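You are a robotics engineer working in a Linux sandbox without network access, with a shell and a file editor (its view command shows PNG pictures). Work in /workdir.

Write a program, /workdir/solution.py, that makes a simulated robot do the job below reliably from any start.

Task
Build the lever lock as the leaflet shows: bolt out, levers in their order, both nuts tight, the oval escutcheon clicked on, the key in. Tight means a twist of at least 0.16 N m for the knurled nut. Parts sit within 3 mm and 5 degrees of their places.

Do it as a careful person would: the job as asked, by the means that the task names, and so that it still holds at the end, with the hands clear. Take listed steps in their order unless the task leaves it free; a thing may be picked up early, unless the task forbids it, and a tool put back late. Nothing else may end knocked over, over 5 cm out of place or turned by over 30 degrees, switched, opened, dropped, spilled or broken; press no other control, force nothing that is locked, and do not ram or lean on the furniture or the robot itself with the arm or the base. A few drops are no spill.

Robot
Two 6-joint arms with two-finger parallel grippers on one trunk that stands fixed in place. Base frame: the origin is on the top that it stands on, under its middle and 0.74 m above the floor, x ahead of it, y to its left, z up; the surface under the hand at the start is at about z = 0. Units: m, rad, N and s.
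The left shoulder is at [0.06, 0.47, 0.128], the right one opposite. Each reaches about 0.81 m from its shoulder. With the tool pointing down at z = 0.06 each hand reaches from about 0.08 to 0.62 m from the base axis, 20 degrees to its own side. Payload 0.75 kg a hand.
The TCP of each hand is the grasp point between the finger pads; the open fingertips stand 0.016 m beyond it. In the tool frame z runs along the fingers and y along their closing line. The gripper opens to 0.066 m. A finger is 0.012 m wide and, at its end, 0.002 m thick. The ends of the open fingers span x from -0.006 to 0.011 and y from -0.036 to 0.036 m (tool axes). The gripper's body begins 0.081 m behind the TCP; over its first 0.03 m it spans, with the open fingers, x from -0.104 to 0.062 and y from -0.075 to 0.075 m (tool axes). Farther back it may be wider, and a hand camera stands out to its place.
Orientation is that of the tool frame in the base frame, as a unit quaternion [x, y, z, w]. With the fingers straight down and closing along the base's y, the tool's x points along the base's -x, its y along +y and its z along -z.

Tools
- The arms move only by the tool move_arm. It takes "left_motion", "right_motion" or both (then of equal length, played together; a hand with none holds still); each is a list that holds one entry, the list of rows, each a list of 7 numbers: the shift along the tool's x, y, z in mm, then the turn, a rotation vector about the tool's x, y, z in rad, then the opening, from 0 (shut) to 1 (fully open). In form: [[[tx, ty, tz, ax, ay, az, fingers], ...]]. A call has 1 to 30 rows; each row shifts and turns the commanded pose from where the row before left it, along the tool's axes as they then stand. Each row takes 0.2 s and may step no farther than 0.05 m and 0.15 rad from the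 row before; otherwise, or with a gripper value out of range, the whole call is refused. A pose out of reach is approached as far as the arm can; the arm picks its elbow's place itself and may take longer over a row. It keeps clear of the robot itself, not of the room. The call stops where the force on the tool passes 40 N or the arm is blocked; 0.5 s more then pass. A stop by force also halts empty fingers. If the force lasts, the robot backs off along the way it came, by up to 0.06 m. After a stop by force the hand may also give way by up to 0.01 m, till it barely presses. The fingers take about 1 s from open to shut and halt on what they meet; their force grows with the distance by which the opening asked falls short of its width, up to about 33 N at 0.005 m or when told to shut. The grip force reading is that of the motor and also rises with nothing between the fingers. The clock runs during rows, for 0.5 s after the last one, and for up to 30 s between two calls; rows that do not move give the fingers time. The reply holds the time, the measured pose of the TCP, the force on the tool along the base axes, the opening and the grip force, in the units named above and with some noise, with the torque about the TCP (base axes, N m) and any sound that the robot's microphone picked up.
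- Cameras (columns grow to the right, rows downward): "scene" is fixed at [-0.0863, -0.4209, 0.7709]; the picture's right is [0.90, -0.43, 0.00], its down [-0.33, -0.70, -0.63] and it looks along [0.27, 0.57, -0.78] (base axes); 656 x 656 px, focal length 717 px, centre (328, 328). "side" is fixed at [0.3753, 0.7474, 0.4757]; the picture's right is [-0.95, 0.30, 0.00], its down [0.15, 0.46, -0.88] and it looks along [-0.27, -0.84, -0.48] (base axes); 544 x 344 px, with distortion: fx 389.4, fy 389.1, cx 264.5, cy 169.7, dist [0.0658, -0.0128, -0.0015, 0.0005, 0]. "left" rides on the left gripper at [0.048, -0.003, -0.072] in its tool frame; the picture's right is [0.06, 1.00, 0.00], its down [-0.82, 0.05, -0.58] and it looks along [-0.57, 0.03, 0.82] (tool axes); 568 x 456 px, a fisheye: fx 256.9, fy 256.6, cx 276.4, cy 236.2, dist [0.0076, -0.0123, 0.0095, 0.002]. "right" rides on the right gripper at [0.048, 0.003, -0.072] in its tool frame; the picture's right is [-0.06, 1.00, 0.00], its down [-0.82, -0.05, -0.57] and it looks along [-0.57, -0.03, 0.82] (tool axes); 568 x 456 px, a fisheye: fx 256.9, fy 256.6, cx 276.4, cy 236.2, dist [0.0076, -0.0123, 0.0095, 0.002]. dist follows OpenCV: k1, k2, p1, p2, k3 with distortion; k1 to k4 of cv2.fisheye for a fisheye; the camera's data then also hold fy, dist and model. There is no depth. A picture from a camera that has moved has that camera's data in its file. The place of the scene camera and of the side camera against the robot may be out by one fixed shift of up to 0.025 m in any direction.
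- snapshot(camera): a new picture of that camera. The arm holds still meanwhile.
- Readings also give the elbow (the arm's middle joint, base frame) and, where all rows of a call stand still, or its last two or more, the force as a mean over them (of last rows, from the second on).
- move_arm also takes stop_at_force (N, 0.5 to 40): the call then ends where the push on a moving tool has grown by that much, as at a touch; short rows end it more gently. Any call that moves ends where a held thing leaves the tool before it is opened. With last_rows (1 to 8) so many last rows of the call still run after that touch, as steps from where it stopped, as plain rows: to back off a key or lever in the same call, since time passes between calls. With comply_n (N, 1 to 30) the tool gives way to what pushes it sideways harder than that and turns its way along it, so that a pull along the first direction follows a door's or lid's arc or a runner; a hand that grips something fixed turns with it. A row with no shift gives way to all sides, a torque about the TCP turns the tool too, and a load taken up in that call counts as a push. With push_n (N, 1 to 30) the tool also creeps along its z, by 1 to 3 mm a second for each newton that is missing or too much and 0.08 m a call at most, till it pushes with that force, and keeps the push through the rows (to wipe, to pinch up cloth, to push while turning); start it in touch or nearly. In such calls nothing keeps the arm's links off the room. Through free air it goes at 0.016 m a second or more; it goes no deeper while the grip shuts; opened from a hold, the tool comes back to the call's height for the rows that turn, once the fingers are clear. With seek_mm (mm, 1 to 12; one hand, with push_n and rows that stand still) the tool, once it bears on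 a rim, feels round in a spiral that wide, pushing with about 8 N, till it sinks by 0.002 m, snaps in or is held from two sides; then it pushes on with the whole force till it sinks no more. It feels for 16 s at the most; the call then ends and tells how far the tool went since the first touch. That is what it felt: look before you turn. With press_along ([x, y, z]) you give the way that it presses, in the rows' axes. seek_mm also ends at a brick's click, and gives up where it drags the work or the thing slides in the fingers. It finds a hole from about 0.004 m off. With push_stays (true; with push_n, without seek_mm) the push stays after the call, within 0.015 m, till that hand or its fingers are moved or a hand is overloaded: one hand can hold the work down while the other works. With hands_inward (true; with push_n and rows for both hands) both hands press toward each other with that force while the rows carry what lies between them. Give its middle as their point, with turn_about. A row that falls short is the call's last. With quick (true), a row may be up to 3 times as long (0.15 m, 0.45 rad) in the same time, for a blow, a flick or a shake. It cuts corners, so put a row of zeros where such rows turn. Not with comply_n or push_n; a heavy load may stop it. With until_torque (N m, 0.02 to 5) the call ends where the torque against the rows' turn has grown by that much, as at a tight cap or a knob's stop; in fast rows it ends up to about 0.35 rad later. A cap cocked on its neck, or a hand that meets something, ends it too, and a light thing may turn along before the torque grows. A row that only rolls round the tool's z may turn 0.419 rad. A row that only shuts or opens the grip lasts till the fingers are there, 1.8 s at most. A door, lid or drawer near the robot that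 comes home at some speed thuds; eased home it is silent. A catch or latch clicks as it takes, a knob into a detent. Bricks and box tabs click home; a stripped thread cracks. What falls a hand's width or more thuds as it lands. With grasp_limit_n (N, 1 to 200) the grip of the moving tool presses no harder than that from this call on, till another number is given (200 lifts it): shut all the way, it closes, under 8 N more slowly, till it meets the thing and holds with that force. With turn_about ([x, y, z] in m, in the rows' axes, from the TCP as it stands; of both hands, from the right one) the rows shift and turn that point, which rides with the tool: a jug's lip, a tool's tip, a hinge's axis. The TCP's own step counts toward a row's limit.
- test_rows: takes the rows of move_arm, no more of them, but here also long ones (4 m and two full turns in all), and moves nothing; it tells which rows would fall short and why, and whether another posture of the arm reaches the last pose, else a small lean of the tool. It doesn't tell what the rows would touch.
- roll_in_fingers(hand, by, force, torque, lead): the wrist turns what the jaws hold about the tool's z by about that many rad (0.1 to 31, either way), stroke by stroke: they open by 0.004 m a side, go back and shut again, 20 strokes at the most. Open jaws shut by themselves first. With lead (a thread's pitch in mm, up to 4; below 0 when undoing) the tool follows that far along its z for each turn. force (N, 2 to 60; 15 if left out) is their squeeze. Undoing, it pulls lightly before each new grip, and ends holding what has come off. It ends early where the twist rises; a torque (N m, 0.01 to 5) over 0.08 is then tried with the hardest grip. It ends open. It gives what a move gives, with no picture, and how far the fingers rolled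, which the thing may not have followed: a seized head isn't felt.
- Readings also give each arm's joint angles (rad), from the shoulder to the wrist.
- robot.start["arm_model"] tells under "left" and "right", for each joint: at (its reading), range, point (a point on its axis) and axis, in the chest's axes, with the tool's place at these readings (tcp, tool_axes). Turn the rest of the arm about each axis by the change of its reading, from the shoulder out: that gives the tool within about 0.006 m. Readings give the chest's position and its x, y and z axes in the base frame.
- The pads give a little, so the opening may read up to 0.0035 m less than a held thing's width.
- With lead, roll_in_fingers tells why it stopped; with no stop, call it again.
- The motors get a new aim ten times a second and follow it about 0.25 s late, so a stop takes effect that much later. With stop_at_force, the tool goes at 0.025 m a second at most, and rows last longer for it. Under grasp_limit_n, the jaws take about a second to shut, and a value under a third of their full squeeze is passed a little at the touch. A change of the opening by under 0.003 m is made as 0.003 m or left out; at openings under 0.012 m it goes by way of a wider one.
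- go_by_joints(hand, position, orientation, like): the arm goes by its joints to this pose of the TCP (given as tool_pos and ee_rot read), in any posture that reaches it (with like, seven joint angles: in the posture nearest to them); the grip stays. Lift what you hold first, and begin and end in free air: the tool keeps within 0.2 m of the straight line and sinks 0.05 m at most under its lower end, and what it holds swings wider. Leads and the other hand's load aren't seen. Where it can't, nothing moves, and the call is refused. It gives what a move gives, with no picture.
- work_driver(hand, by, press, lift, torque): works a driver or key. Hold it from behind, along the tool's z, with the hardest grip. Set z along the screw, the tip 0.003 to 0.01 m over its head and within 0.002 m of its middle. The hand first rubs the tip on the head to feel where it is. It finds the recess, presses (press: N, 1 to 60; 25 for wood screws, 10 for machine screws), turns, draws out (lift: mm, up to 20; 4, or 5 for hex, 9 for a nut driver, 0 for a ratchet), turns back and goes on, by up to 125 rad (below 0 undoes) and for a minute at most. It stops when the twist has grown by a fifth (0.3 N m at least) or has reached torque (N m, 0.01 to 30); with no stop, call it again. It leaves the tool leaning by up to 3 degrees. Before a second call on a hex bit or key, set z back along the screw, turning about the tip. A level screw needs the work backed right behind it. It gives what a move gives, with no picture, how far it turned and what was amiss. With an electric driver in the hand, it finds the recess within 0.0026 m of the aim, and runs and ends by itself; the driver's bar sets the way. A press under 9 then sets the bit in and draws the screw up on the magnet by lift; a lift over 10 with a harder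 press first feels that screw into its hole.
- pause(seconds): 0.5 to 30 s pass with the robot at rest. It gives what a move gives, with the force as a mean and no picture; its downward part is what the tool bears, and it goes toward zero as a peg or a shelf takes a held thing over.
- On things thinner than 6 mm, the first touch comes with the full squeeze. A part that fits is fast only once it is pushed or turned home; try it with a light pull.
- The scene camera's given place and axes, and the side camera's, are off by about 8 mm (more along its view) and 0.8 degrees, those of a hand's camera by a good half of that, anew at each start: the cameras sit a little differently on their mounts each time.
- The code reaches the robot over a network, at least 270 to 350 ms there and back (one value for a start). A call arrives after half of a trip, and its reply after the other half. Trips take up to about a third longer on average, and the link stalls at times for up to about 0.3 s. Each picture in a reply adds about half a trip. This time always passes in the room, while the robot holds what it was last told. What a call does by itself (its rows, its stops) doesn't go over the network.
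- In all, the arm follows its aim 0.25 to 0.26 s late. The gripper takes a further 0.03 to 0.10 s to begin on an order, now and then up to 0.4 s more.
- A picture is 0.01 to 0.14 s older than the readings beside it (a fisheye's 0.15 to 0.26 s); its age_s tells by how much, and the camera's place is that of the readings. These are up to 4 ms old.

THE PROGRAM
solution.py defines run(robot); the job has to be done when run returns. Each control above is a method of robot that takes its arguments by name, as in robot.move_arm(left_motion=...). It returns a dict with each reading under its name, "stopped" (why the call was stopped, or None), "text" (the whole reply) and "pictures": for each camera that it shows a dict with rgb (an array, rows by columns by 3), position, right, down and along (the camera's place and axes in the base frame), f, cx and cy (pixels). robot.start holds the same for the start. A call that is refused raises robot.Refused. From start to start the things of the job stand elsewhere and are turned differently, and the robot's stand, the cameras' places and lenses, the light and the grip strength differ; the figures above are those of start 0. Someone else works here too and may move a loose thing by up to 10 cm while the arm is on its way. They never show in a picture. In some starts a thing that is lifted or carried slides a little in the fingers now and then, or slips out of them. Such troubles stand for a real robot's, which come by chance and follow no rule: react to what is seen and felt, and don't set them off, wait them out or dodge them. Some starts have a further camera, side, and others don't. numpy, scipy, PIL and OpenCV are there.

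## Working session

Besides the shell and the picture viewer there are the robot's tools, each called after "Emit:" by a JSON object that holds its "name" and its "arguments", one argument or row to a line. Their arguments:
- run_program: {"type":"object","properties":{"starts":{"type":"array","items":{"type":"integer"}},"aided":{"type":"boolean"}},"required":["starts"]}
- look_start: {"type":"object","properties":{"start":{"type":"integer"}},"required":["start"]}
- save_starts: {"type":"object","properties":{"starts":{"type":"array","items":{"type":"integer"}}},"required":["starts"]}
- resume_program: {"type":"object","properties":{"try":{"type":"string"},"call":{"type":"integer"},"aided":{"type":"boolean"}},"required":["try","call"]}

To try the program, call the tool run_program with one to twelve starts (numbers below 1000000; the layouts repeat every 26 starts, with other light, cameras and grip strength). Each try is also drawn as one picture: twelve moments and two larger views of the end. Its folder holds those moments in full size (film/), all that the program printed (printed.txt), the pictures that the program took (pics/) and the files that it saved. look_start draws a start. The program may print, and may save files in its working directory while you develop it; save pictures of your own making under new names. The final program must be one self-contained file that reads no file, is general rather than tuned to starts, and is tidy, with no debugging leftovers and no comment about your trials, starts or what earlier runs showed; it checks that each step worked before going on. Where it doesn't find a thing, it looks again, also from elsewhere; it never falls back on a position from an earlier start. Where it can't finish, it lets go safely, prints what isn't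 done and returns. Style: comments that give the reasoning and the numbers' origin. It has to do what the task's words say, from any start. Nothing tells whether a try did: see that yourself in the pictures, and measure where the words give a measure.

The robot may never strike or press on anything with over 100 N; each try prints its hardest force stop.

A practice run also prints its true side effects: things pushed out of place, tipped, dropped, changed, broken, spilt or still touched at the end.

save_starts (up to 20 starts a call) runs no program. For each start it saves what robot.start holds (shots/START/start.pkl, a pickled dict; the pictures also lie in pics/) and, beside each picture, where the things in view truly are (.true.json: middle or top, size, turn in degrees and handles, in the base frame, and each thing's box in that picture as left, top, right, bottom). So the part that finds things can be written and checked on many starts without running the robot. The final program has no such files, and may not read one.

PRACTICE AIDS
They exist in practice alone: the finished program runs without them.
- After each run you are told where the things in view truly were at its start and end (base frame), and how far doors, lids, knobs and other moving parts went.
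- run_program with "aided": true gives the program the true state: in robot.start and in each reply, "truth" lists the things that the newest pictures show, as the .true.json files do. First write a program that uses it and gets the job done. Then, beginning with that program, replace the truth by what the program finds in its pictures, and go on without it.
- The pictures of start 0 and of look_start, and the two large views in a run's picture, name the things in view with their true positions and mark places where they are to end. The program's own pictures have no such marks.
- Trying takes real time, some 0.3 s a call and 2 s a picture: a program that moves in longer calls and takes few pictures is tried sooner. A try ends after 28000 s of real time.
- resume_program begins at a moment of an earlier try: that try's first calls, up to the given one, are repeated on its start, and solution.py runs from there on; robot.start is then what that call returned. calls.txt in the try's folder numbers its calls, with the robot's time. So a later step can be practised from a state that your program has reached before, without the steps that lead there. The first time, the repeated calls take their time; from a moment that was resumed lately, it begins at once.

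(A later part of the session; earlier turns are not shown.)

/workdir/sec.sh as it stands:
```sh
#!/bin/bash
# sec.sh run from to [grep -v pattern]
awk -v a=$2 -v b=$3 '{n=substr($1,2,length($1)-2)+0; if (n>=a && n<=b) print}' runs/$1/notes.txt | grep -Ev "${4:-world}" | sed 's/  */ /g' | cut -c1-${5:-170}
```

```bash
cd /workdir; cat src/b_view.py src/g_relief.py
```

```text
# --------------------------------------------------------------------------------------
# Pictures, and fitting a shape's edges to them
# --------------------------------------------------------------------------------------

class View:
    """One picture with its lens and the camera's pose (right, down, along)."""

    def __init__(self, picture):
        self.rgb = picture["rgb"].astype(np.float32)
        axes = np.column_stack([picture["right"], picture["down"], picture["along"]])
        self.pose = pose(1000 * np.asarray(picture["position"]), Rotation.from_matrix(axes).as_matrix())
        self.focal = np.array([picture["f"], picture.get("fy", picture["f"])])
        self.centre = np.array([picture["cx"], picture["cy"]])
        self.fisheye = picture.get("model") == "fisheye"
        self.dist = np.asarray(picture.get("dist", np.zeros(5)), float)
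        self.smoothed = cv2.GaussianBlur(self.rgb, (0, 0), 0.6)
        self.maps = {}
        self.free = np.ones(self.rgb.shape[:2], np.uint8)      # 0 where nothing can be seen
        if self.fisheye:
            self.free[:] = 0                                    # the lens fills a circle only
            cv2.circle(self.free, tuple(int(c) for c in self.centre), 272, 1, -1)
        self.free[:3] = self.free[-3:] = self.free[:, :3] = self.free[:, -3:] = 0

    @property
    def eye(self):
        return self.pose[:3, 3]

    def bend(self, angle):
        return angle * np.polyval(np.r_[self.dist[3::-1], 1], angle ** 2)

    def project(self, points):
        P = (np.asarray(points, float) - self.eye) @ self.pose[:3, :3]
        if self.fisheye:
            r = np.maximum(np.hypot(P[..., 0], P[..., 1]), 1e-9)
            flat = P[..., :2] * (self.bend(np.minimum(np.arctan2(r, P[..., 2]), 1.6)) / r)[..., None]
        else:
            flat = P[..., :2] / np.maximum(P[..., 2:], 1e-3)
            r2 = np.minimum((flat ** 2).sum(-1, keepdims=True), 2)
            flat = flat * (1 + self.dist[0] * r2 + self.dist[1] * r2 ** 2)
        return flat * self.focal + self.centre

    def rays(self, pixels):
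        flat = (np.asarray(pixels, float) - self.centre) / self.focal
        r = np.maximum(np.linalg.norm(flat, axis=-1, keepdims=True), 1e-9)
        if self.fisheye:
            table = np.linspace(0, 1.6, 400)
            angle = np.interp(r, self.bend(table), table)
        else:
            table = np.linspace(0, 1.4, 400)
            angle = np.arctan(np.interp(r, table * (1 + self.dist[0] * table ** 2 + self.dist[1] * table ** 4), table))
        return np.concatenate([flat / r * np.sin(angle), np.cos(angle)], -1) @ self.pose[:3, :3].T

    def on_level(self, pixels, z):
        rays = self.rays(pixels)
        return self.eye + rays * (z - self.eye[2]) / np.minimum(rays[..., 2:], -1e-3)

    def sample(self, image, pixels, how=cv2.INTER_LINEAR):
        grid = np.asarray(pixels, np.float32)
        flat = grid.reshape(len(grid), -1, 2)
        return cv2.remap(image, flat, None, how).reshape(grid.shape[:-1] + image.shape[2:])

    def is_free(self, pixels):
        return self.sample(self.free, pixels, cv2.INTER_NEAREST) > 0

    def edge_maps(self, spread):
        """Edge strength (0 to 255) in eight directions, each widened by `spread` pixels."""
        if spread not in self.maps:
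            level = self.smoothed.mean(2) + 40
            gx, gy = (cv2.Sobel(self.smoothed, cv2.CV_32F, i, 1 - i, scale=1 / 8) / level[..., None]
                      for i in (1, 0))
            xx, xy, yy = (gx * gx).mean(2), (gx * gy).mean(2), (gy * gy).mean(2)
            strength = np.sqrt(np.hypot(xx - yy, 2 * xy))
            strength = strength ** 2 / (strength ** 2 + 0.035 ** 2) * self.free
            angle = np.arctan2(2 * xy, xx - yy)
            maps = []
            for k in range(8):
                along = strength * np.maximum(np.cos(angle - k * np.pi / 4), 0) ** 2
                maps.append(cv2.GaussianBlur(widen(along.astype(np.float32), spread), (0, 0), 0.4 + spread / 2))
            self.maps[spread] = (255 * np.array(maps) + 0.5).astype(np.uint8)
        return self.maps[spread]

    def hidden(self, points, things, depth=0.5):
        """Which of the points lie more than `depth` mm behind the face of any of the things."""
        lifted, hidden = points + depth * unit(self.eye - points), np.zeros(len(points), bool)
        for shape, place in things:
            back = inverse(place)
            hidden[~hidden] = shape.hides(carry(back, lifted[~hidden]), carry(back, self.eye))
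        return hidden

    def outline(self, shape, T, others=()):
        """The shape's visible samples: their indices, pixels, normals in the picture and weights."""
        index = np.flatnonzero(shape.seen_from(carry(inverse(T), self.eye)))
        points = carry(T, shape.points[index])
        pixels = self.project(points)
        keep = self.is_free(pixels) if len(index) else np.zeros(0, bool)
        keep[keep] = ~self.hidden(points[keep], others)
        index, points, pixels = index[keep], points[keep], pixels[keep]
        tangents = shape.tangents[index] @ T[:3, :3].T
        along = unit(self.project(points + 0.2 * tangents) - pixels)
        broadside = np.linalg.norm(np.cross(tangents, unit(self.eye - points)), axis=1)
        return index, pixels, along[:, ::-1] * (1, -1), shape.weights[index] * broadside

    def matches(self, outline, slides, spread):
        """For each slide of an outline over the picture (one for all its samples, or one for
        each), the weight of the samples that lie on edges."""
        _, pixels, normals, weights = outline
        maps, stride = self.edge_maps(spread), len(pixels) // 200 + 1
        way = np.round(np.arctan2(normals[::stride, 1], normals[::stride, 0]) * 8 / np.pi).astype(int) % 8
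        at = np.round(pixels[::stride] + slides.reshape(len(slides), -1, 2)[:, ::stride]).astype(int)
        at = np.clip(at, 0, (maps.shape[2] - 1, maps.shape[1] - 1))
        return maps[way, at[..., 1], at[..., 0]] @ weights[::stride] * stride / 255

    def trace(self, pixels, normals, reach):
        """Looks `reach` pixels to both sides of each pixel for the likeliest edge. Gives its
        offset, its strength (0 to 1) and which way it turns brighter."""
        steps = np.arange(-reach - 1.5, reach + 1.6, 0.5)
        along = normals[:, ::-1] * (1, -1)
        line = pixels[:, None] + normals[:, None] * steps[:, None]
        profile = sum(self.sample(self.smoothed, line + k * along[:, None]) for k in (-1, 0, 1)) / 3
        slope = profile[:, 2:] - profile[:, :-2]
        steep = np.sqrt((slope ** 2).mean(2))
        strength = steep / (profile[:, 1:-1].mean(2) + 40)
        strength = strength ** 2 / (strength ** 2 + 0.03 ** 2) * self.is_free(line[:, 1:-1])
        peak = (steep[:, 1:-1] >= steep[:, :-2]) & (steep[:, 1:-1] > steep[:, 2:])
        merit = peak * strength[:, 1:-1] * steep[:, 1:-1] ** 0.3 * np.exp(-(steps[2:-2] / (reach + 0.5)) ** 2)
        rows, best = np.arange(len(pixels)), merit.argmax(1) + 1
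        left, mid, right = (steep[rows, best + k] for k in (-1, 0, 1))
        offset = steps[best + 1] + 0.25 * np.clip((right - left) / np.maximum(2 * mid - left - right, 1e-6), -1, 1)
        found = strength[rows, best] * (merit.max(1) > 0)
        return offset, found, slope[rows, best].mean(1) / np.maximum(mid, 1e-6)

    def evidence(self, shape, T, others):
        """How many pixels more of the shape's edges are found than chance, which finds 0.4 of
        them, would give. Edges that fall together in the picture count once."""
        index, pixels, normals, weights = self.outline(shape, T, others)
        if not len(index):
            return 0.0
        offset, found, _ = self.trace(pixels, normals, 1.5)
        lengths = weights * shape.spacing * self.focal[0] / np.linalg.norm(carry(T, shape.points[index]) - self.eye, axis=1)
        apart = pixels[:, None] - pixels
        near = np.exp(-((apart * normals).sum(2) / 2.5) ** 2 - (cross2(apart, normals) / 5) ** 2) * (normals @ normals.T) ** 8
        crowd = near @ lengths / (5 * np.sqrt(np.pi))
        return (lengths / np.maximum(crowd, 1)) @ (found * np.exp(-(offset / 1.2) ** 2) - 0.4)


class Fit:
    """A fitted pose, its covariance, how much of the shape's visible edges was found there
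    (0 to 1), and how many samples that rests on."""

    def __init__(self, T, cov, support=0.0, count=0.0):
        self.pose, self.cov, self.support, self.count = T, cov, support, count
        self.rating = support


def fit(shape, start, views, cov, reaches=(4, 3, 2, 1.5), prior=None, others=()):
    """Moves the shape till its edges lie on those in the pictures. `cov` tells how far, in the
    shape's own axes, the pose is expected to differ from `prior`. A seventh unknown takes up
    glare, which makes bright faces look a fraction of a pixel wider all round."""
    T, glare = start, 0.0
    prior = start if prior is None else prior
    pull = np.eye(7) / 0.4 ** 2
    pull[:6, :6] = np.linalg.inv(cov)
    for reach in reaches:
        traces = []
        for view in views:
            index, pixels, normals, weights = view.outline(shape, T, others)
            if len(index):
                offset, found, sign = view.trace(pixels, normals, reach)
                aims = (pixels * normals).sum(1) + offset
                traces.append((view, shape.points[index], normals, aims, weights, found, sign))
        if not traces:
            return Fit(prior, cov)
        for _ in range(3):
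            H, g = pull.copy(), -pull @ np.r_[as_step(inverse(prior) @ T), glare]
            support = count = 0.0
            for view, points, normals, aims, weights, found, sign in traces:
                at = (view.project(carry(T, points + 0.05 * np.eye(4, 3)[:, None])) * normals).sum(2)
                across = (at[:3] - at[3]).T / 0.05
                J = np.c_[across, np.radians(np.cross(points, across)), -sign]
                miss = aims - at[3] + glare * sign
                # Neighbouring samples err together, so each counts as if it were off by a pixel.
                w = weights * found / (1 + (miss / (0.3 * reach + 0.1)) ** 2) ** 2
                H += J.T @ (J * w[:, None])
                g += J.T @ (w * miss)
                support += (weights * found * np.exp(-(miss / 1.2) ** 2)).sum()
                count += weights.sum()
            step = np.linalg.solve(H, g)
            T, glare = T @ as_pose(step[:6]), glare + step[6]
    return Fit(T, np.linalg.inv(H)[:6, :6], support / max(count, 1e-6), count)


def sweep(view, shape, poses, radius, spread=2, others=(), keep=4):
    """Slides the shape, at each of the poses, up to `radius` pixels over the picture. Gives the
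    best (score, pose); a slide is taken as a swing of the pose about the camera."""
    steps = np.arange(-(radius // spread) * spread, radius + 1, spread)
    slides = grid(steps, steps, [0])[:, :2]
    results = []
    for T in poses:
        outline = _, pixels, _, weights = view.outline(shape, T, others)
        if len(pixels) < 8:
            continue
        scores = view.matches(outline, slides, spread) / weights.sum()
        middle = pixels.mean(0)
        a, b = view.rays(np.array([middle, middle + slides[scores.argmax()]]))
        swing = pose(axes=Rotation.from_rotvec(np.cross(a, b)).as_matrix())
        results.append((scores.max(), pose(view.eye) @ swing @ pose(-view.eye) @ T))
    return sorted(results, key=lambda result: -result[0])[:keep]


def slide(views, shape, T, radius):
    """Slides the shape level by up to `radius` mm, in all views at once; gives the best (score, pose)."""
    steps = np.linspace(-radius, radius, 13)
    shifts, middle = grid(steps, steps, [0]), carry(T, shape.middle)
    scores, count = 0, 10
    for view in views:
        outline = view.outline(shape, T)
        if len(outline[0]):
            spread = int(np.clip(round(0.8 * radius / 6 * view.focal[0] / np.linalg.norm(view.eye - middle)), 1, 4))
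            scores = scores + view.matches(outline, view.project(middle + shifts) - view.project(middle), spread)
            count += outline[3].sum()
    return np.max(scores) / count, pose(shifts[np.argmax(scores)]) @ T

# --------------------------------------------------------------------------------------
# Keeping clear: a map of heights, and points on the hand that have to stay above it
# --------------------------------------------------------------------------------------

class Relief:
    """The height of everything on the table in 1 mm cells, also widened by some margins. The
    hand's body is to keep at least `berth` mm to the side of it."""
    CORNER = np.array([-360, -640])
    CELLS = grid(np.arange(860), np.arange(1240), [0]).reshape(1240, 860, 3)[..., :2].astype(np.int16) + CORNER.astype(np.int16)

    def __init__(self, ground, things, berth):
        self.berth, heights = berth, np.full(ground.shape, TABLE, np.float32)
        bodies = [(carry(T, prism.corners), prism, T) for shape, T in things for prism in shape.prisms]
        for corners, prism, T in sorted(bodies, key=lambda body: body[0][:, 2].max()):
            if tilt_of(T @ prism.frame) < 3:
                rings = [carry(T @ prism.frame, np.c_[ring, np.full(len(ring), prism.z1)])[:, :2] for ring in prism.rings]
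            else:
                rings = [cv2.convexHull(corners[:, :2].astype(np.float32))[:, 0]]
            cv2.fillPoly(heights, [np.round(8 * (ring - self.CORNER)).astype(np.int32) for ring in rings],
                         float(corners[:, 2].max()), shift=3)
        self.maps = {0: np.maximum(heights, ground)}

    def under(self, points, margin):
        if margin not in self.maps:
            self.maps[margin] = widen(self.maps[0], margin) if margin > 0 else -widen(-self.maps[0], -margin)
        cells = np.clip(np.round(points[:, :2] - self.CORNER).astype(int), 0, (859, 1239))
        return self.maps[margin][cells[:, 1], cells[:, 0]]

    def lowered(self, shape, T):
        """That pose, raised or lowered till the shape touches what is under it."""
        points = carry(T, shape.skin)
        return shift(z=(self.under(points, -2) - points[:, 2]).max()) @ T

    def settled(self, shape, T):
        """The same, but only as far as a picture may be mistaken about heights."""
        lowered = self.lowered(shape, T)
        return lowered if abs(lowered - T)[2, 3] < 3 else T

    def rise(self, tool, openings, margin=0, load=(), floor=TABLE):
        """How far the hand has to rise for its fingers, at all the openings, and for the points
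        of its load to be just clear of what is within `margin` of them. The body stays 4 mm up."""
        near = carry(tool, np.vstack([side for opening in openings for side in both_fingers(FINGER, opening)]
                                     + [np.reshape(load, (-1, 3))]))
        far = carry(tool, BODY)
        return max((np.maximum(self.under(near, margin), floor) - near[:, 2]).max(),
                   (self.under(far, max(self.berth, margin)) - far[:, 2]).max() + 4)


def route(arm, target, relief, load=()):
    """Joint angles that take the hand up, over all that is on the way, and down to the target.
    If the hand's long side would sweep into something tall, the wrist rolls first or last,
    or the hand goes by way of the open space over the case."""
    goal = arm.solve(target, room=0.3)
    if goal is None:
        return None
    start, openings = arm.tool, (arm.opening, arm.fingers)
    low, up, down = min(start[2, 3], target[2, 3]), [arm.q], [goal]
    for height in low + np.array([0, 10, 20, 35, 50, 75, 100, 140, 190]):
        # At the edge of its reach, an end cannot go as high as that, and stays as high as it got.
        up = arm.line(shift(z=max(height - start[2, 3], 0)) @ start, arm.q, 20) or up
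        down = arm.line(shift(z=max(height - target[2, 3], 0)) @ target, goal, 20) or down
        a, b = up[-1], down[-1]
        vias = [[], [np.r_[b[:5], a[5]]], [np.r_[a[:5], b[5]]]]
        hub = arm.solve(shift(z=height) @ DOWN)
        if height > 100 and hub is not None:
            vias.append([np.r_[hub[:5], a[5]], np.r_[hub[:5], b[5]]])
        for via in vias:
            across = [q for c, d in zip([a] + via, via + [b])
                      for q in np.linspace(c, d, int(np.abs((d - c) * np.maximum(LEVERAGE, 130)).max() / 9) + 2)]
            tools = [arm.tool_at(q) for q in across]
            if min(map(arm.clearance, across)) < min(arm.clearance(a), arm.clearance(b), 20) - 1:
                continue
            # Near its ends the way may be as tight as the ends themselves are. Far from them it
            # stays over any low part, in case that is not where it was seen.
            free = [min(gap(T, end)[0] + gap(T, end)[1] for end in (start, target)) for T in tools]
            if all(relief.rise(T, openings, 9 if room > 30 else 2, load, 20 if room > 60 else TABLE) < -min(8, room / 3)
                   for T, room in zip(tools, free)):
                return up + across + down[-2::-1] + [goal]
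    return None
```

```bash
cd /workdir; ./sec.sh 025_start118 225 345 'world|reach|follow|grip' 200 | head -70; cat src/z_log.py | sed -n 1,103p | grep -n "def \|note" | head -50
```

```text
[225] move 11.3 miss [-0.21 0.32 0.07] 0.33deg F [-0.7, 0.4, 0.5] open 43.9
[227] move 40.0 miss [-0.12 1.2 -7.12] 0.64deg F [0.7, -0.7, -1.6] open 27.0
[228] hand key 0.53 n148 SLID d [-1.88 0.09 2.36 1.1 3.7 0.36] seat [ -66.17 -259.21 31.03 -3.12 -0.86 0.4 ] | err [0.2 1.1 1. ] yaw 0.4 tilt 3.2/2
[228] -- lead_in
[229] move 21.4 miss [-0.08 -0.66 0.01] 0.40deg F [0.7, -3.3, -0.5] open 27.0
[229] DROP key [ -64.4 -233. 81. ] y0 t3
[231] PRINT Trouble: the left hand was stopped on its way
[231] -- put_away
[232] -- put_away
[232] -- find
[234] move 30.5 miss [0.67 0.67 4.76] 0.34deg F [-0.1, 3.8, -0.2] open 65.9
[235] examine key at [ -65. -232. 60.] 1 [(0.27, 80), (0.24, 89), (0.06, 89), (0.04, 90)] | err [13.5 -2.9 6.6] yaw -19.0 tilt 81.0/90
[238] move 33.2 miss [ 0.3 -1.75 0.39] 0.54deg F [-0.4, 0.3, -0.3] open 65.9
[239] examine key at [ -65. -232. 60.] 2 [(0.18, 90), (0.14, 81), (0.03, 90), (-0.11, 6)] | err [12.7 -2.7 11.1] yaw 160.1 tilt 90.1/90
[239] inspect key False [ -64.4 -233.4 42.1] y0 t3
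[240] move 91.4 miss [ 0.8 0.76 -4.88] 0.43deg F [-0.1, -0.3, -0.4] open 65.9
[243] move 502.9 miss [-3.66 -0.8 -3.2 ] 1.90deg F [0.0, -0.8, 0.1] open 65.9
[244] move 348.5 miss [ 2.88 -2.77 -5.71] 1.33deg F [0.0, -1.0, -0.7] open 65.5
[247] move 19.7 miss [-0.09 0.25 0.8 ] 0.39deg F [-0.8, -2.7, -0.1] open 65.5
[248] examine key at [ -76. -250. 40.] 3 [(0.11, 72), (0.08, 81), (0.07, 82), (0.07, 6)] | err [ 48. -35.9 27.1] yaw 172.7 tilt 72.0/90
[248] examine key at [ -78. -214. 6.] 3 [(0.88, 89), (0.77, 81), (0.71, 14), (0.62, 80)] | err [ 1. -0.4 10.6] yaw -178.2 tilt 90.0/90
[248] search key [-107. -214.4 13.6] y-169 t90
[250] move 352.1 miss [-0.41 2.25 -1.26] 1.15deg F [0.3, -0.2, 0.4] open 65.5
[252] move 545.0 miss [ 2.34 4.36 -7.68] 1.40deg F [-0.5, 3.8, -0.4] open 65.9
[253] examine key at [ -89. -211. 14.] 1 [(0.53, 88), (0.42, 90), (0.41, 90), (0.36, 57)] | err [ 1.4 -1.4 9.6] yaw -174.9 tilt 88.8/90
[255] move 17.2 miss [-0.82 -0.83 -5.49] 0.39deg F [-0.6, -3.5, 0.8] open 65.9
[256] examine key at [ -89. -211. 14.] 2 [(0.3, 90), (0.29, 89), (0.25, 90), (0.22, 90)] | err [ 6.8 0.9 -1.4] yaw 90.5 tilt 90.2/90
[256] inspect key False [-107. -214.4 13.6] y-169 t90
[256] examine key at [ -76. -250. 40.] 3 [(0.11, 72), (0.08, 81), (0.07, 82), (0.07, 6)] | err [ 48. -35.9 27.1] yaw 172.7 tilt 72.0/90
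[256] examine key at [ -78. -214. 6.] 3 [(0.88, 89), (0.77, 81), (0.71, 14), (0.62, 80)] | err [ 1. -0.4 10.6] yaw -178.2 tilt 90.0/90
[256] examine key at [-124. -218. 6.] 3 [(0.95, 88), (0.93, 89), (0.83, 89), (0.81, 89)] | err [ 0.2 -0.3 1.9] yaw 93.7 tilt 88.9/90
[256] examine key at [-166. -276. -6.] 3 [(0.33, 55), (0.31, 89), (0.27, 89), (0.26, 89)] | err [-36.9 -33.3 27.6] yaw -123.1 tilt 55.4/90
[256] examine key at [-142. 188. -6.] 3 [(0.88, 81), (0.88, 89), (0.86, 90), (0.86, 81)] | err [-47.3 423.1 6.5] yaw -37.0 tilt 81.0/90
[256] search key [-155.3 209.1 9.5] y-26 t81
[257] move 412.2 miss [-0.3 1.25 -1.03] 1.11deg F [0.7, -0.6, -0.1] open 65.9
[258] examine key at [-139. 201. 12.] 1 [(0.73, 84), (0.64, 90), (0.6, 80), (0.57, 89)] | err [-24.8 453.8 7.5] yaw -98.4 tilt 84.1/90
[258] inspect key True [-132.8 239.8 10.5] y-89 t81
[258] take left 6.5 lean 25 [ 1.74 -0.23 81.42 0.75 124. 1. ] 17.036922310811203 None 3.5s
[258] -- pick
[259] move 17.5 miss [-0.64 -0.66 0.35] 0.16deg F [-0.1, 1.6, -0.5] open 17.3
[260] track key 0.43 n134 d [-0.24 -0.6 0.18 4.77 0.24 -0.83] | err [-28.9 453.7 6.7] yaw -104.9 tilt 81.2/90
[260] PRINT Trouble: the key is not where it was
[260] -- put_away
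[262] move 10.3 miss [-0.6 0.75 0.23] 0.34deg F [-0.7, 1.3, -0.2] open 21.2
[262] -- put_away
[262] -- find
[263] move 22.0 miss [-0.52 -0.86 -0.43] 0.47deg F [-0.1, -0.5, -0.9] open 65.5
[264] examine key at [-133. 222. 12.] 1 [(1.04, 90), (0.84, 81), (0.78, 115), (0.65, 133)] | err [-27.8 457.4 10.7] yaw 78.9 tilt 90.0/90
[264] inspect key True [-135.8 243.4 13.7] y89 t90
[264] take left 10.4 lean 25 [ 2.72 -0.1 73.17 0.48 -115. -0.75] 17.03637663447413 None 3.6s
[264] -- pick
[266] move 15.9 miss [ 1.7 0. -0.07] 0.40deg F [0.7, 0.7, 0.0] open 17.3
[267] track key 0.55 n119 d [-0.98 4.21 6.08 1.76 0.02 -2.86] | err [-30.8 451.4 10. ] yaw 77.2 tilt 90.0/90
[267] PRINT Trouble: the key is not where it was
[267] -- put_away
[269] move 8.5 miss [-0.31 1.19 1.6 ] 0.26deg F [0.1, -1.1, -0.9] open 21.2
[269] -- put_away
[269] -- find
[271] move 19.6 miss [-0.77 0.23 -0.48] 0.17deg F [0.3, 0.3, 0.2] open 65.9
[272] examine key at [-136. 225. 14.] 1 [(0.94, 90), (0.88, 81), (0.66, 90), (0.63, 86)] | err [-18.2 455.9 11.2] yaw 78.8 tilt 90.0/90
[272] inspect key True [-126.2 241.9 14.2] y90 t90
[272] take left 8.0 lean 25 [ 0.06 0.05 70.2 151.46 -0.41 -96.49] 17.004089095491462 None 9.4s
[272] -- pick
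[273] move 10.2 miss [1.33 0.55 0.57] 0.06deg F [0.9, 0.7, -1.1] open 16.6
[274] track key 0.60 n122 d [-0.36 0.09 1.08 0.14 -0.14 0.16] | err [-18.1 454.9 10.5] yaw 79.8 tilt 90.1/90
[274] rating 0.95
[275] move 34.2 miss [0.34 0.3 0.76] 0.32deg F [-0.6, 1.0, 0.0] open 16.6
[276] track key 0.52 n142 d [-0.98 0.41 -0.96 -0.17 -0.17 0.41] | err [-18.7 455.8 9.4] yaw 79.9 tilt 90.2/90
[277] move 13.8 miss [ 0.24 -1.53 4.72] 0.38deg F [0.2, 1.2, 20.7] open 16.6
[278] STOPPED move_arm stopped in row 6 (left hand): the force on the tool passed its limit at 41 N (the readings are from after the stop); the commanded pose is now the measured one
4:def note(*a):
7:def print(*a): note('PRINT',*a); _print(f'[{len(LOG)}]',*a)
9:    def __init__(s,r): s.r=r; s.start=r.start; s.Refused=r.Refused; s.n=0; CTX['truth']=r.start.get('truth')
10:    def __getattr__(s,k):
12:        def call(**a):
20:            if rep.get('stopped'): note('STOPPED',k,rep['stopped'])
21:            if rep.get('heard'): note('HEARD',rep['heard'])
22:            if k=='roll_in_fingers': note('rolled',rep.get('fingers rolled'),rep.get('strokes'))
23:            if 'push_n' in a: note('push',a['push_n'],rep['left_tool_pos'],rep['left_mean force'])
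26:def true_of(part):
34:def tr(part,T):
39:def where(part): return 'None' if part.pose is None else f'{np.round(part.middle,1)} y{yaw_of(part.pose):.0f} t{tilt_of(part.pose):.0f}'
40:def hook(cls,name,after,before=None):
42:    def g(*a,**k):
50:def _look(view,scene,arm):
54:def learn(arm,view,world):
55:    T=arm.tool; _learn(arm,view,world); note(f'  world {world.support:.2f} n{world.count:.0f} jump',as_step(inverse(T)@arm.tool))
57:def keep(scene,part,T,s):
60:def _track(f,scene,part,view,guess,*a,**k):
62:    note(f'  track {part.name} {f.support:.2f} n{f.count:.0f} d',as_step(inverse(guess)@f.pose),tr(part,f.pose))
65:def fit(*a,**k):
67:def _hand(r,scene,arm):
69:    note(f'  hand {p.name} {f.support:.2f} n{f.count:.0f}','SLID' if arm.anchor is not CTX['anchor'] else '','d',as_step(inverse(CTX['hold'])@arm.hold),'seat',as_step(inverse(p.seat)@p.pose),tr(p,p.pose))
71:def _examine(fs,part,spot,F,*a):
72:    note(f'  examine {part.name} at',np.round(spot),len(F),[(float(round(f.rating,2)),int(tilt_of(f.pose))) for f in fs[:4]],tr(part,fs[0].pose if fs else None))
74:hook(G,'search',lambda r,scene,part,*a:note('search',part.name,where(part)))
75:hook(G,'inspect',lambda r,scene,part:(note('inspect',part.name,r,where(part)),r and keep(scene,part,part.pose,1)))
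77:def rate(*a):
79:hook(G,'check_place',lambda r,scene,arm,part,first:first and note(f'  rating {CTX["rating"]:.2f}'))
80:hook(G,'plan',lambda t,scene,part:note('take None') if t is None else note('take',t.arm.hand,f'{t.cost:.1f} lean {lean_of(part.pose@t.alike@t.hold):.0f}',as_step(t.hold),t.opening,None if t.put is None else as_step(t.put),f'{time.time()-CTX["tp"]:.1f}s'),lambda *a:CTX.update(tp=time.time()))
82:for _n in ('pick','set_down','lead_in','wiggle','check_seat','screw_down','click_on','put_away','find'): hook(G,_n,None,lambda *a,_n=_n,**k:note('--',_n))
83:def _assemble(scene,part):
84:    CTX['tag']=part.name; note('=====',part.name,int(time.time()-CTX['t0']),'s')
85:    if len(LOG): open('notes.txt','w').write('\n'.join(NOTES)+'\n')
88:def follow(arm,path,*a,**k):
91:    note(f'move {gap(arm.tool_at(q0),T)[0]:.1f} miss',A[:3,3]-T[:3,3],f'{gap(A,T)[1]:.2f}deg F',LOG[-1]['rep'][arm.hand+'_wrist_force'],f'open {arm.opening:.1f}'); return r
93:hook(Arm,'grip',lambda r,arm,o:note('grip',round(o,1),f'-> {arm.opening:.1f}',LOG[-1]['rep'][arm.hand+'_finger_force']))
94:hook(Arm,'press',lambda r,arm,n:note('push',n,arm.tool[:3,3],LOG[-1]['rep'].get('left_mean force')))
96:def run(robot):
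101:    except Exception as e: note(traceback.format_exc()); _print('budget' if str(e)=='budget' else traceback.format_exc()[-700:])
103:        pickle.dump(LOG,open('log.pkl','wb')); open('notes.txt','w').write('\n'.join(NOTES)+'\n'); _print('calls',len(LOG),'secs',int(time.time()-t),'MB',resource.getrusage(0).ru_maxrss//1024)
```

```bash
cd /workdir; for s in 110 119 124; do echo == $s; grep -E "examine key|inspect key|search key|PRINT|STOPPED|DROP key|take None" runs/025_start$s/notes.txt | awk '/DROP key/{f=1} f' | sed 's/  */ /g' | cut -c1-150 | head -24; done; sed -n 1,222p src/a_geometry.py | grep -n "class Shape" -A62
```

```text
== 110
[266] DROP key [ -9.3 -13.8 97.1] y-1 t1
[268] PRINT Trouble: the left hand was stopped on its way
[271] examine key at [ -9. -12. 85.] 1 [(0.7, 22), (0.5, 21), (0.5, 91), (0.47, 83)] | err [-13. 74.3 41.8] yaw 92.5 tilt 22.2/112
[271] inspect key True [-9. 0.3 65.8] y0 t22
[273] PRINT Trouble: the key is not where it was
[276] examine key at [-9. 7. 84.] 1 [(0.82, 17), (0.76, 0), (0.71, 20), (0.71, 18)] | err [-14. 80.2 51.3] yaw 98.6 tilt 17.6/112
[276] inspect key True [-10. 6.2 75.3] y7 t18
[284] PRINT Trouble: the key is not where it was
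[287] examine key at [-25. 32. 95.] 1 [(0.8, 13), (0.75, 20), (0.51, 92), (0.49, 15)] | err [-25. 103.7 52.5] yaw 103.3 tilt 13.5/112
[287] inspect key True [-21. 29.7 76.5] y11 t14
[291] PRINT Trouble: the key is not where it was
[294] examine key at [-28. 30. 96.] 1 [(0.74, 21), (0.71, 22), (0.61, 13), (0.53, 94)] | err [-24. 95.7 53.5] yaw 106.3 tilt 21.4/112
[294] inspect key True [-20. 21.7 77.5] y14 t21
[300] PRINT Trouble: the key is not where it was
[303] examine key at [-36. 42. 96.] 1 [(1.15, 24), (1.04, 153), (0.96, 90), (0.87, 56)] | err [-52.9 81.9 47.7] yaw 1.7 tilt 24.5/112
[303] inspect key True [-48.9 7.9 71.7] y-90 t25
[306] PRINT Trouble: the key is not where it was
[309] examine key at [-49. 15. 88.] 1 [(0.43, 89), (0.4, 136), (0.4, 90), (0.4, 80)] | err [-51.4 90.3 14.8] yaw 15.4 tilt 89.7/112
[312] examine key at [-49. 15. 88.] 2 [(0.41, 89), (0.4, 26), (0.38, 109), (0.37, 28)] | err [-49.2 62. 26.9] yaw -5.8 tilt 90.0/112
[312] inspect key False [-48.9 7.9 71.7] y-90 t25
[320] examine key at [ -76. -250. 40.] 3 [(1.08, 112), (1.08, 112), (1.08, 124), (1.08, 124)] | err [ -85.2 -180.2 9.8] yaw 81.6 tilt 112.3/112
[320] search key [ -81.2 -254.2 33.8] y-10 t112
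[323] examine key at [ -79. -238. 27.] 1 [(0.27, 37), (0.11, 54), (0.02, 90), (0.0, 81)] | err [ -96.9 -164.8 12. ] yaw -89.8 tilt 37.0/112
[328] examine key at [ -79. -238. 27.] 2 [(-0.2, 82), (-0.23, 84), (-0.23, 89), (-0.23, 90)] | err [-100.6 -158.3 2.6] yaw -35.6 tilt 82.7/112
== 119
[332] DROP key [ -8.3 -77. 100.4] y-1 t0
[334] PRINT Trouble: the left hand was stopped on its way
[337] examine key at [ -8. -76. 60.] 1 [(0.56, 89), (0.53, 96), (0.49, 89), (0.33, 62)] | err [55.4 21.4 19.3] yaw -140.6 tilt 90.0/90
[339] examine key at [ -8. -76. 60.] 2 [(0.29, 89), (0.2, 80), (0.2, 76), (0.19, 80)] | err [60.9 21.5 22.3] yaw 141.6 tilt 89.8/90
[339] inspect key False [ -7.7 -76.5 42. ] y-1 t0
[347] examine key at [ -76. -250. 40.] 3 [(0.18, 0), (0.18, 86), (0.12, 82), (0.0, 89)] | err [ -12.8 -164. 38.7] yaw 51.7 tilt 0.4/90
[347] examine key at [ -42. -106. 6.] 3 [(0.59, 108), (0.56, 90), (0.55, 80), (0.55, 106)] | err [ 3.8 0.6 14.8] yaw 155.6 tilt 108.6/90
[347] search key [-59.2 -85.4 17.8] y104 t109
[349] examine key at [ -50. -100. 12.] 1 [(0.43, 115), (0.36, 144), (0.36, 133), (0.34, 80)] | err [-5.7 -3. 20.8] yaw -156.6 tilt 115.8/90
[352] examine key at [ -50. -100. 12.] 2 [(0.33, 90), (0.28, 90), (0.24, 90), (0.22, 80)] | err [ 3.2 -5.8 -0.8] yaw 90.8 tilt 90.3/90
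[352] inspect key False [-59.2 -85.4 17.8] y104 t109
[352] examine key at [ -76. -250. 40.] 3 [(0.18, 0), (0.18, 86), (0.12, 82), (0.0, 89)] | err [ -12.8 -164. 38.7] yaw 51.7 tilt 0.4/90
[352] examine key at [ -42. -106. 6.] 3 [(0.59, 108), (0.56, 90), (0.55, 80), (0.55, 106)] | err [ 3.8 0.6 14.8] yaw 155.6 tilt 108.6/90
[352] examine key at [-74. -72. 6.] 3 [(1.05, 90), (1.05, 88), (1.04, 89), (1.01, 87)] | err [-0.5 -0.3 0. ] yaw -83.2 tilt 90.4/90
[352] search key [-63.5 -86.3 3. ] y-135 t90
[354] examine key at [-75. -72. 3.] 1 [(1.07, 89), (1.06, 88), (1.05, 89), (1.02, 89)] | err [-0.9 -0.4 -1. ] yaw -84.2 tilt 89.7/90
[354] inspect key True [-63.9 -86.4 2. ] y-136 t90
[365] PRINT Trouble: the grip missed the key
[369] examine key at [-75. -73. 3.] 1 [(0.71, 90), (0.71, 89), (0.7, 89), (0.63, 89)] | err [-29.7 47.3 0.8] yaw -100.3 tilt 90.1/90
[372] examine key at [-75. -73. 3.] 2 [(0.63, 90), (0.63, 90), (0.6, 90), (0.59, 90)] | err [-26.8 49. -0.7] yaw 75.6 tilt 90.0/90
[375] examine key at [-75. -73. 3.] 3 [(0.58, 89), (0.57, 89), (0.56, 89), (0.56, 89)] | err [-22. 50.5 -0.9] yaw 65.2 tilt 89.6/90
[375] inspect key True [-76. -56.5 2.1] y11 t90
[416] PRINT Trouble: the key cannot be seated as it is held
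[429] examine key at [-95. -60. 3.] 1 [(0.73, 89), (0.61, 90), (0.6, 89), (0.6, 89)] | err [25.5 24.6 -0.5] yaw 168.4 tilt 89.8/90
== 124
[187] DROP key [-11. -13.3 98.3] y-0 t2
[189] PRINT Trouble: the left hand was stopped on its way
[192] examine key at [-10. -12. 85.] 1 [(0.61, 34), (0.58, 24), (0.58, 90), (0.58, 89)] | err [-4.5 86.3 43.8] yaw 173.9 tilt 34.5/112
[194] examine key at [-10. -12. 85.] 2 [(0.66, 32), (0.62, 2), (0.53, 59), (0.52, 23)] | err [ 6.3 87.8 43. ] yaw -9.5 tilt 32.1/112
[197] examine key at [-10. -12. 85.] 3 [(0.59, 29), (0.56, 1), (0.52, 89), (0.5, 81)] | err [ 7.6 87.6 41.7] yaw -9.3 tilt 30.0/112
[197] inspect key True [ 2.1 1.4 58.7] y179 t30
[200] PRINT Trouble: the key is not where it was
[203] examine key at [-7. 1. 74.] 1 [(0.75, 4), (0.66, 34), (0.65, 30), (0.55, 90)] | err [-4.8 93.1 28.1] yaw 168.1 tilt 4.1/112
[206] examine key at [-7. 1. 74.] 2 [(0.57, 17), (0.55, 30), (0.53, 2), (0.48, 75)] | err [ 9.5 89.6 50.9] yaw 2.8 tilt 17.3/112
[209] examine key at [-7. 1. 74.] 3 [(0.54, 39), (0.54, 30), (0.52, 38), (0.5, 47)] | err [ 2.7 89. 42.9] yaw -6.3 tilt 39.5/112
[209] inspect key True [-2.8 2.9 59.9] y-178 t39
[211] PRINT Trouble: the key is not where it was
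[214] examine key at [-14. 5. 72.] 1 [(0.67, 0), (0.58, 34), (0.57, 25), (0.51, 19)] | err [-3.8 94.7 28. ] yaw 170.8 tilt 0.3/112
[217] examine key at [-14. 5. 72.] 2 [(0.68, 1), (0.49, 90), (0.49, 18), (0.49, 154)] | err [-4.2 93.8 27.8] yaw 171.8 tilt 1.8/112
[217] inspect key True [-9.7 7.7 44.8] y-0 t0
[223] PRINT Trouble: the key is not down in its place
[226] examine key at [-10. 8. 60.] 1 [(0.69, 18), (0.61, 2), (0.59, 75), (0.58, 68)] | err [ 6.5 94.2 58.1] yaw 164.5 tilt 18.2/112
[226] inspect key True [ 1. 8.1 75.1] y-7 t18
[232] PRINT Trouble: the key is not where it was
[235] examine key at [ 6. -7. 91.] 1 [(0.76, 23), (0.74, 26), (0.65, 19), (0.6, 14)] | err [ 7. 76.7 47.7] yaw 176.5 tilt 23.3/112
[235] inspect key True [ 1.5 -9.4 64.7] y4 t23
[238] PRINT Trouble: the key is not where it was
[241] examine key at [ -6. -10. 81.] 1 [(0.62, 21), (0.59, 42), (0.59, 35), (0.51, 40)] | err [ 5.5 76.5 47.4] yaw 175.2 tilt 21.6/112
[244] examine key at [ -6. -10. 81.] 2 [(0.61, 19), (0.51, 22), (0.49, 154), (0.49, 27)] | err [ 7.6 86.5 47.2] yaw -171.2 tilt 19.9/112
186:class Shape:
187-    """Prisms and painted lines (start, end, normal of their face), sampled `spacing` mm apart."""
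188-
189-    def __init__(self, prisms, lines=(), spacing=2.0, counts=None):
190-        self.prisms, self.spacing = prisms, spacing
191-        edges = [(carry(p.frame, a), carry(p.frame, b), p.frame[:3, :3] @ n, p.frame[:3, :3] @ m, smooth, p.sparse)
192-                 for p in prisms for a, b, n, m, smooth in p.edges()]
193-        edges += [(np.array(a, float), np.array(b, float), n, n, False, 1) for a, b, n in lines]
194-        a, b, n, m, smooth, sparse = (np.array(column) for column in zip(*edges))
195-        length = np.linalg.norm(b - a, axis=1) / sparse
196-        self.counts = np.maximum(np.round(length / spacing), 1).astype(int) if counts is None else counts
197-        self.edge = np.repeat(np.arange(len(a)), self.counts)
198-        part = np.concatenate([(np.arange(k) + 0.5) / k for k in self.counts])
199-        self.points = a[self.edge] + (b - a)[self.edge] * part[:, None]
200-        self.tangents = unit(b - a)[self.edge]
201-        self.normals = n[self.edge], m[self.edge]
202-        self.smooth, self.painted = smooth[self.edge], self.edge >= len(a) - len(lines)
203-        self.weights = np.minimum(length / self.counts / spacing, 1)[self.edge]
204-        self.corners = np.vstack([prism.corners for prism in prisms] or [self.points])
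205-        self.skin = np.vstack([self.points] + [prism.skin() for prism in prisms])
206-        self.middle = (self.corners.min(0) + self.corners.max(0)) / 2
207-
208-    def hides(self, points, eye):
209-        hidden = np.zeros(len(points), bool)
210-        for prism in self.prisms:
211-            hidden |= prism.hides(points, eye)
212-        return hidden
213-
214-    def seen_from(self, eye):
215-        """Which samples show from `eye`; a round side shows only where it is the outline."""
216-        sight = unit(eye - self.points)
217-        one, other = ((sight * n).sum(1) > 0 for n in self.normals)
218-        seen = np.where(self.smooth, one != other, one | other)
219-        lifted = self.points + 0.3 * sight + 0.1 * unit(self.normals[0] + self.normals[1])
220-        seen[seen] = ~self.hides(lifted[seen], eye)
221-        return seen
222-
```

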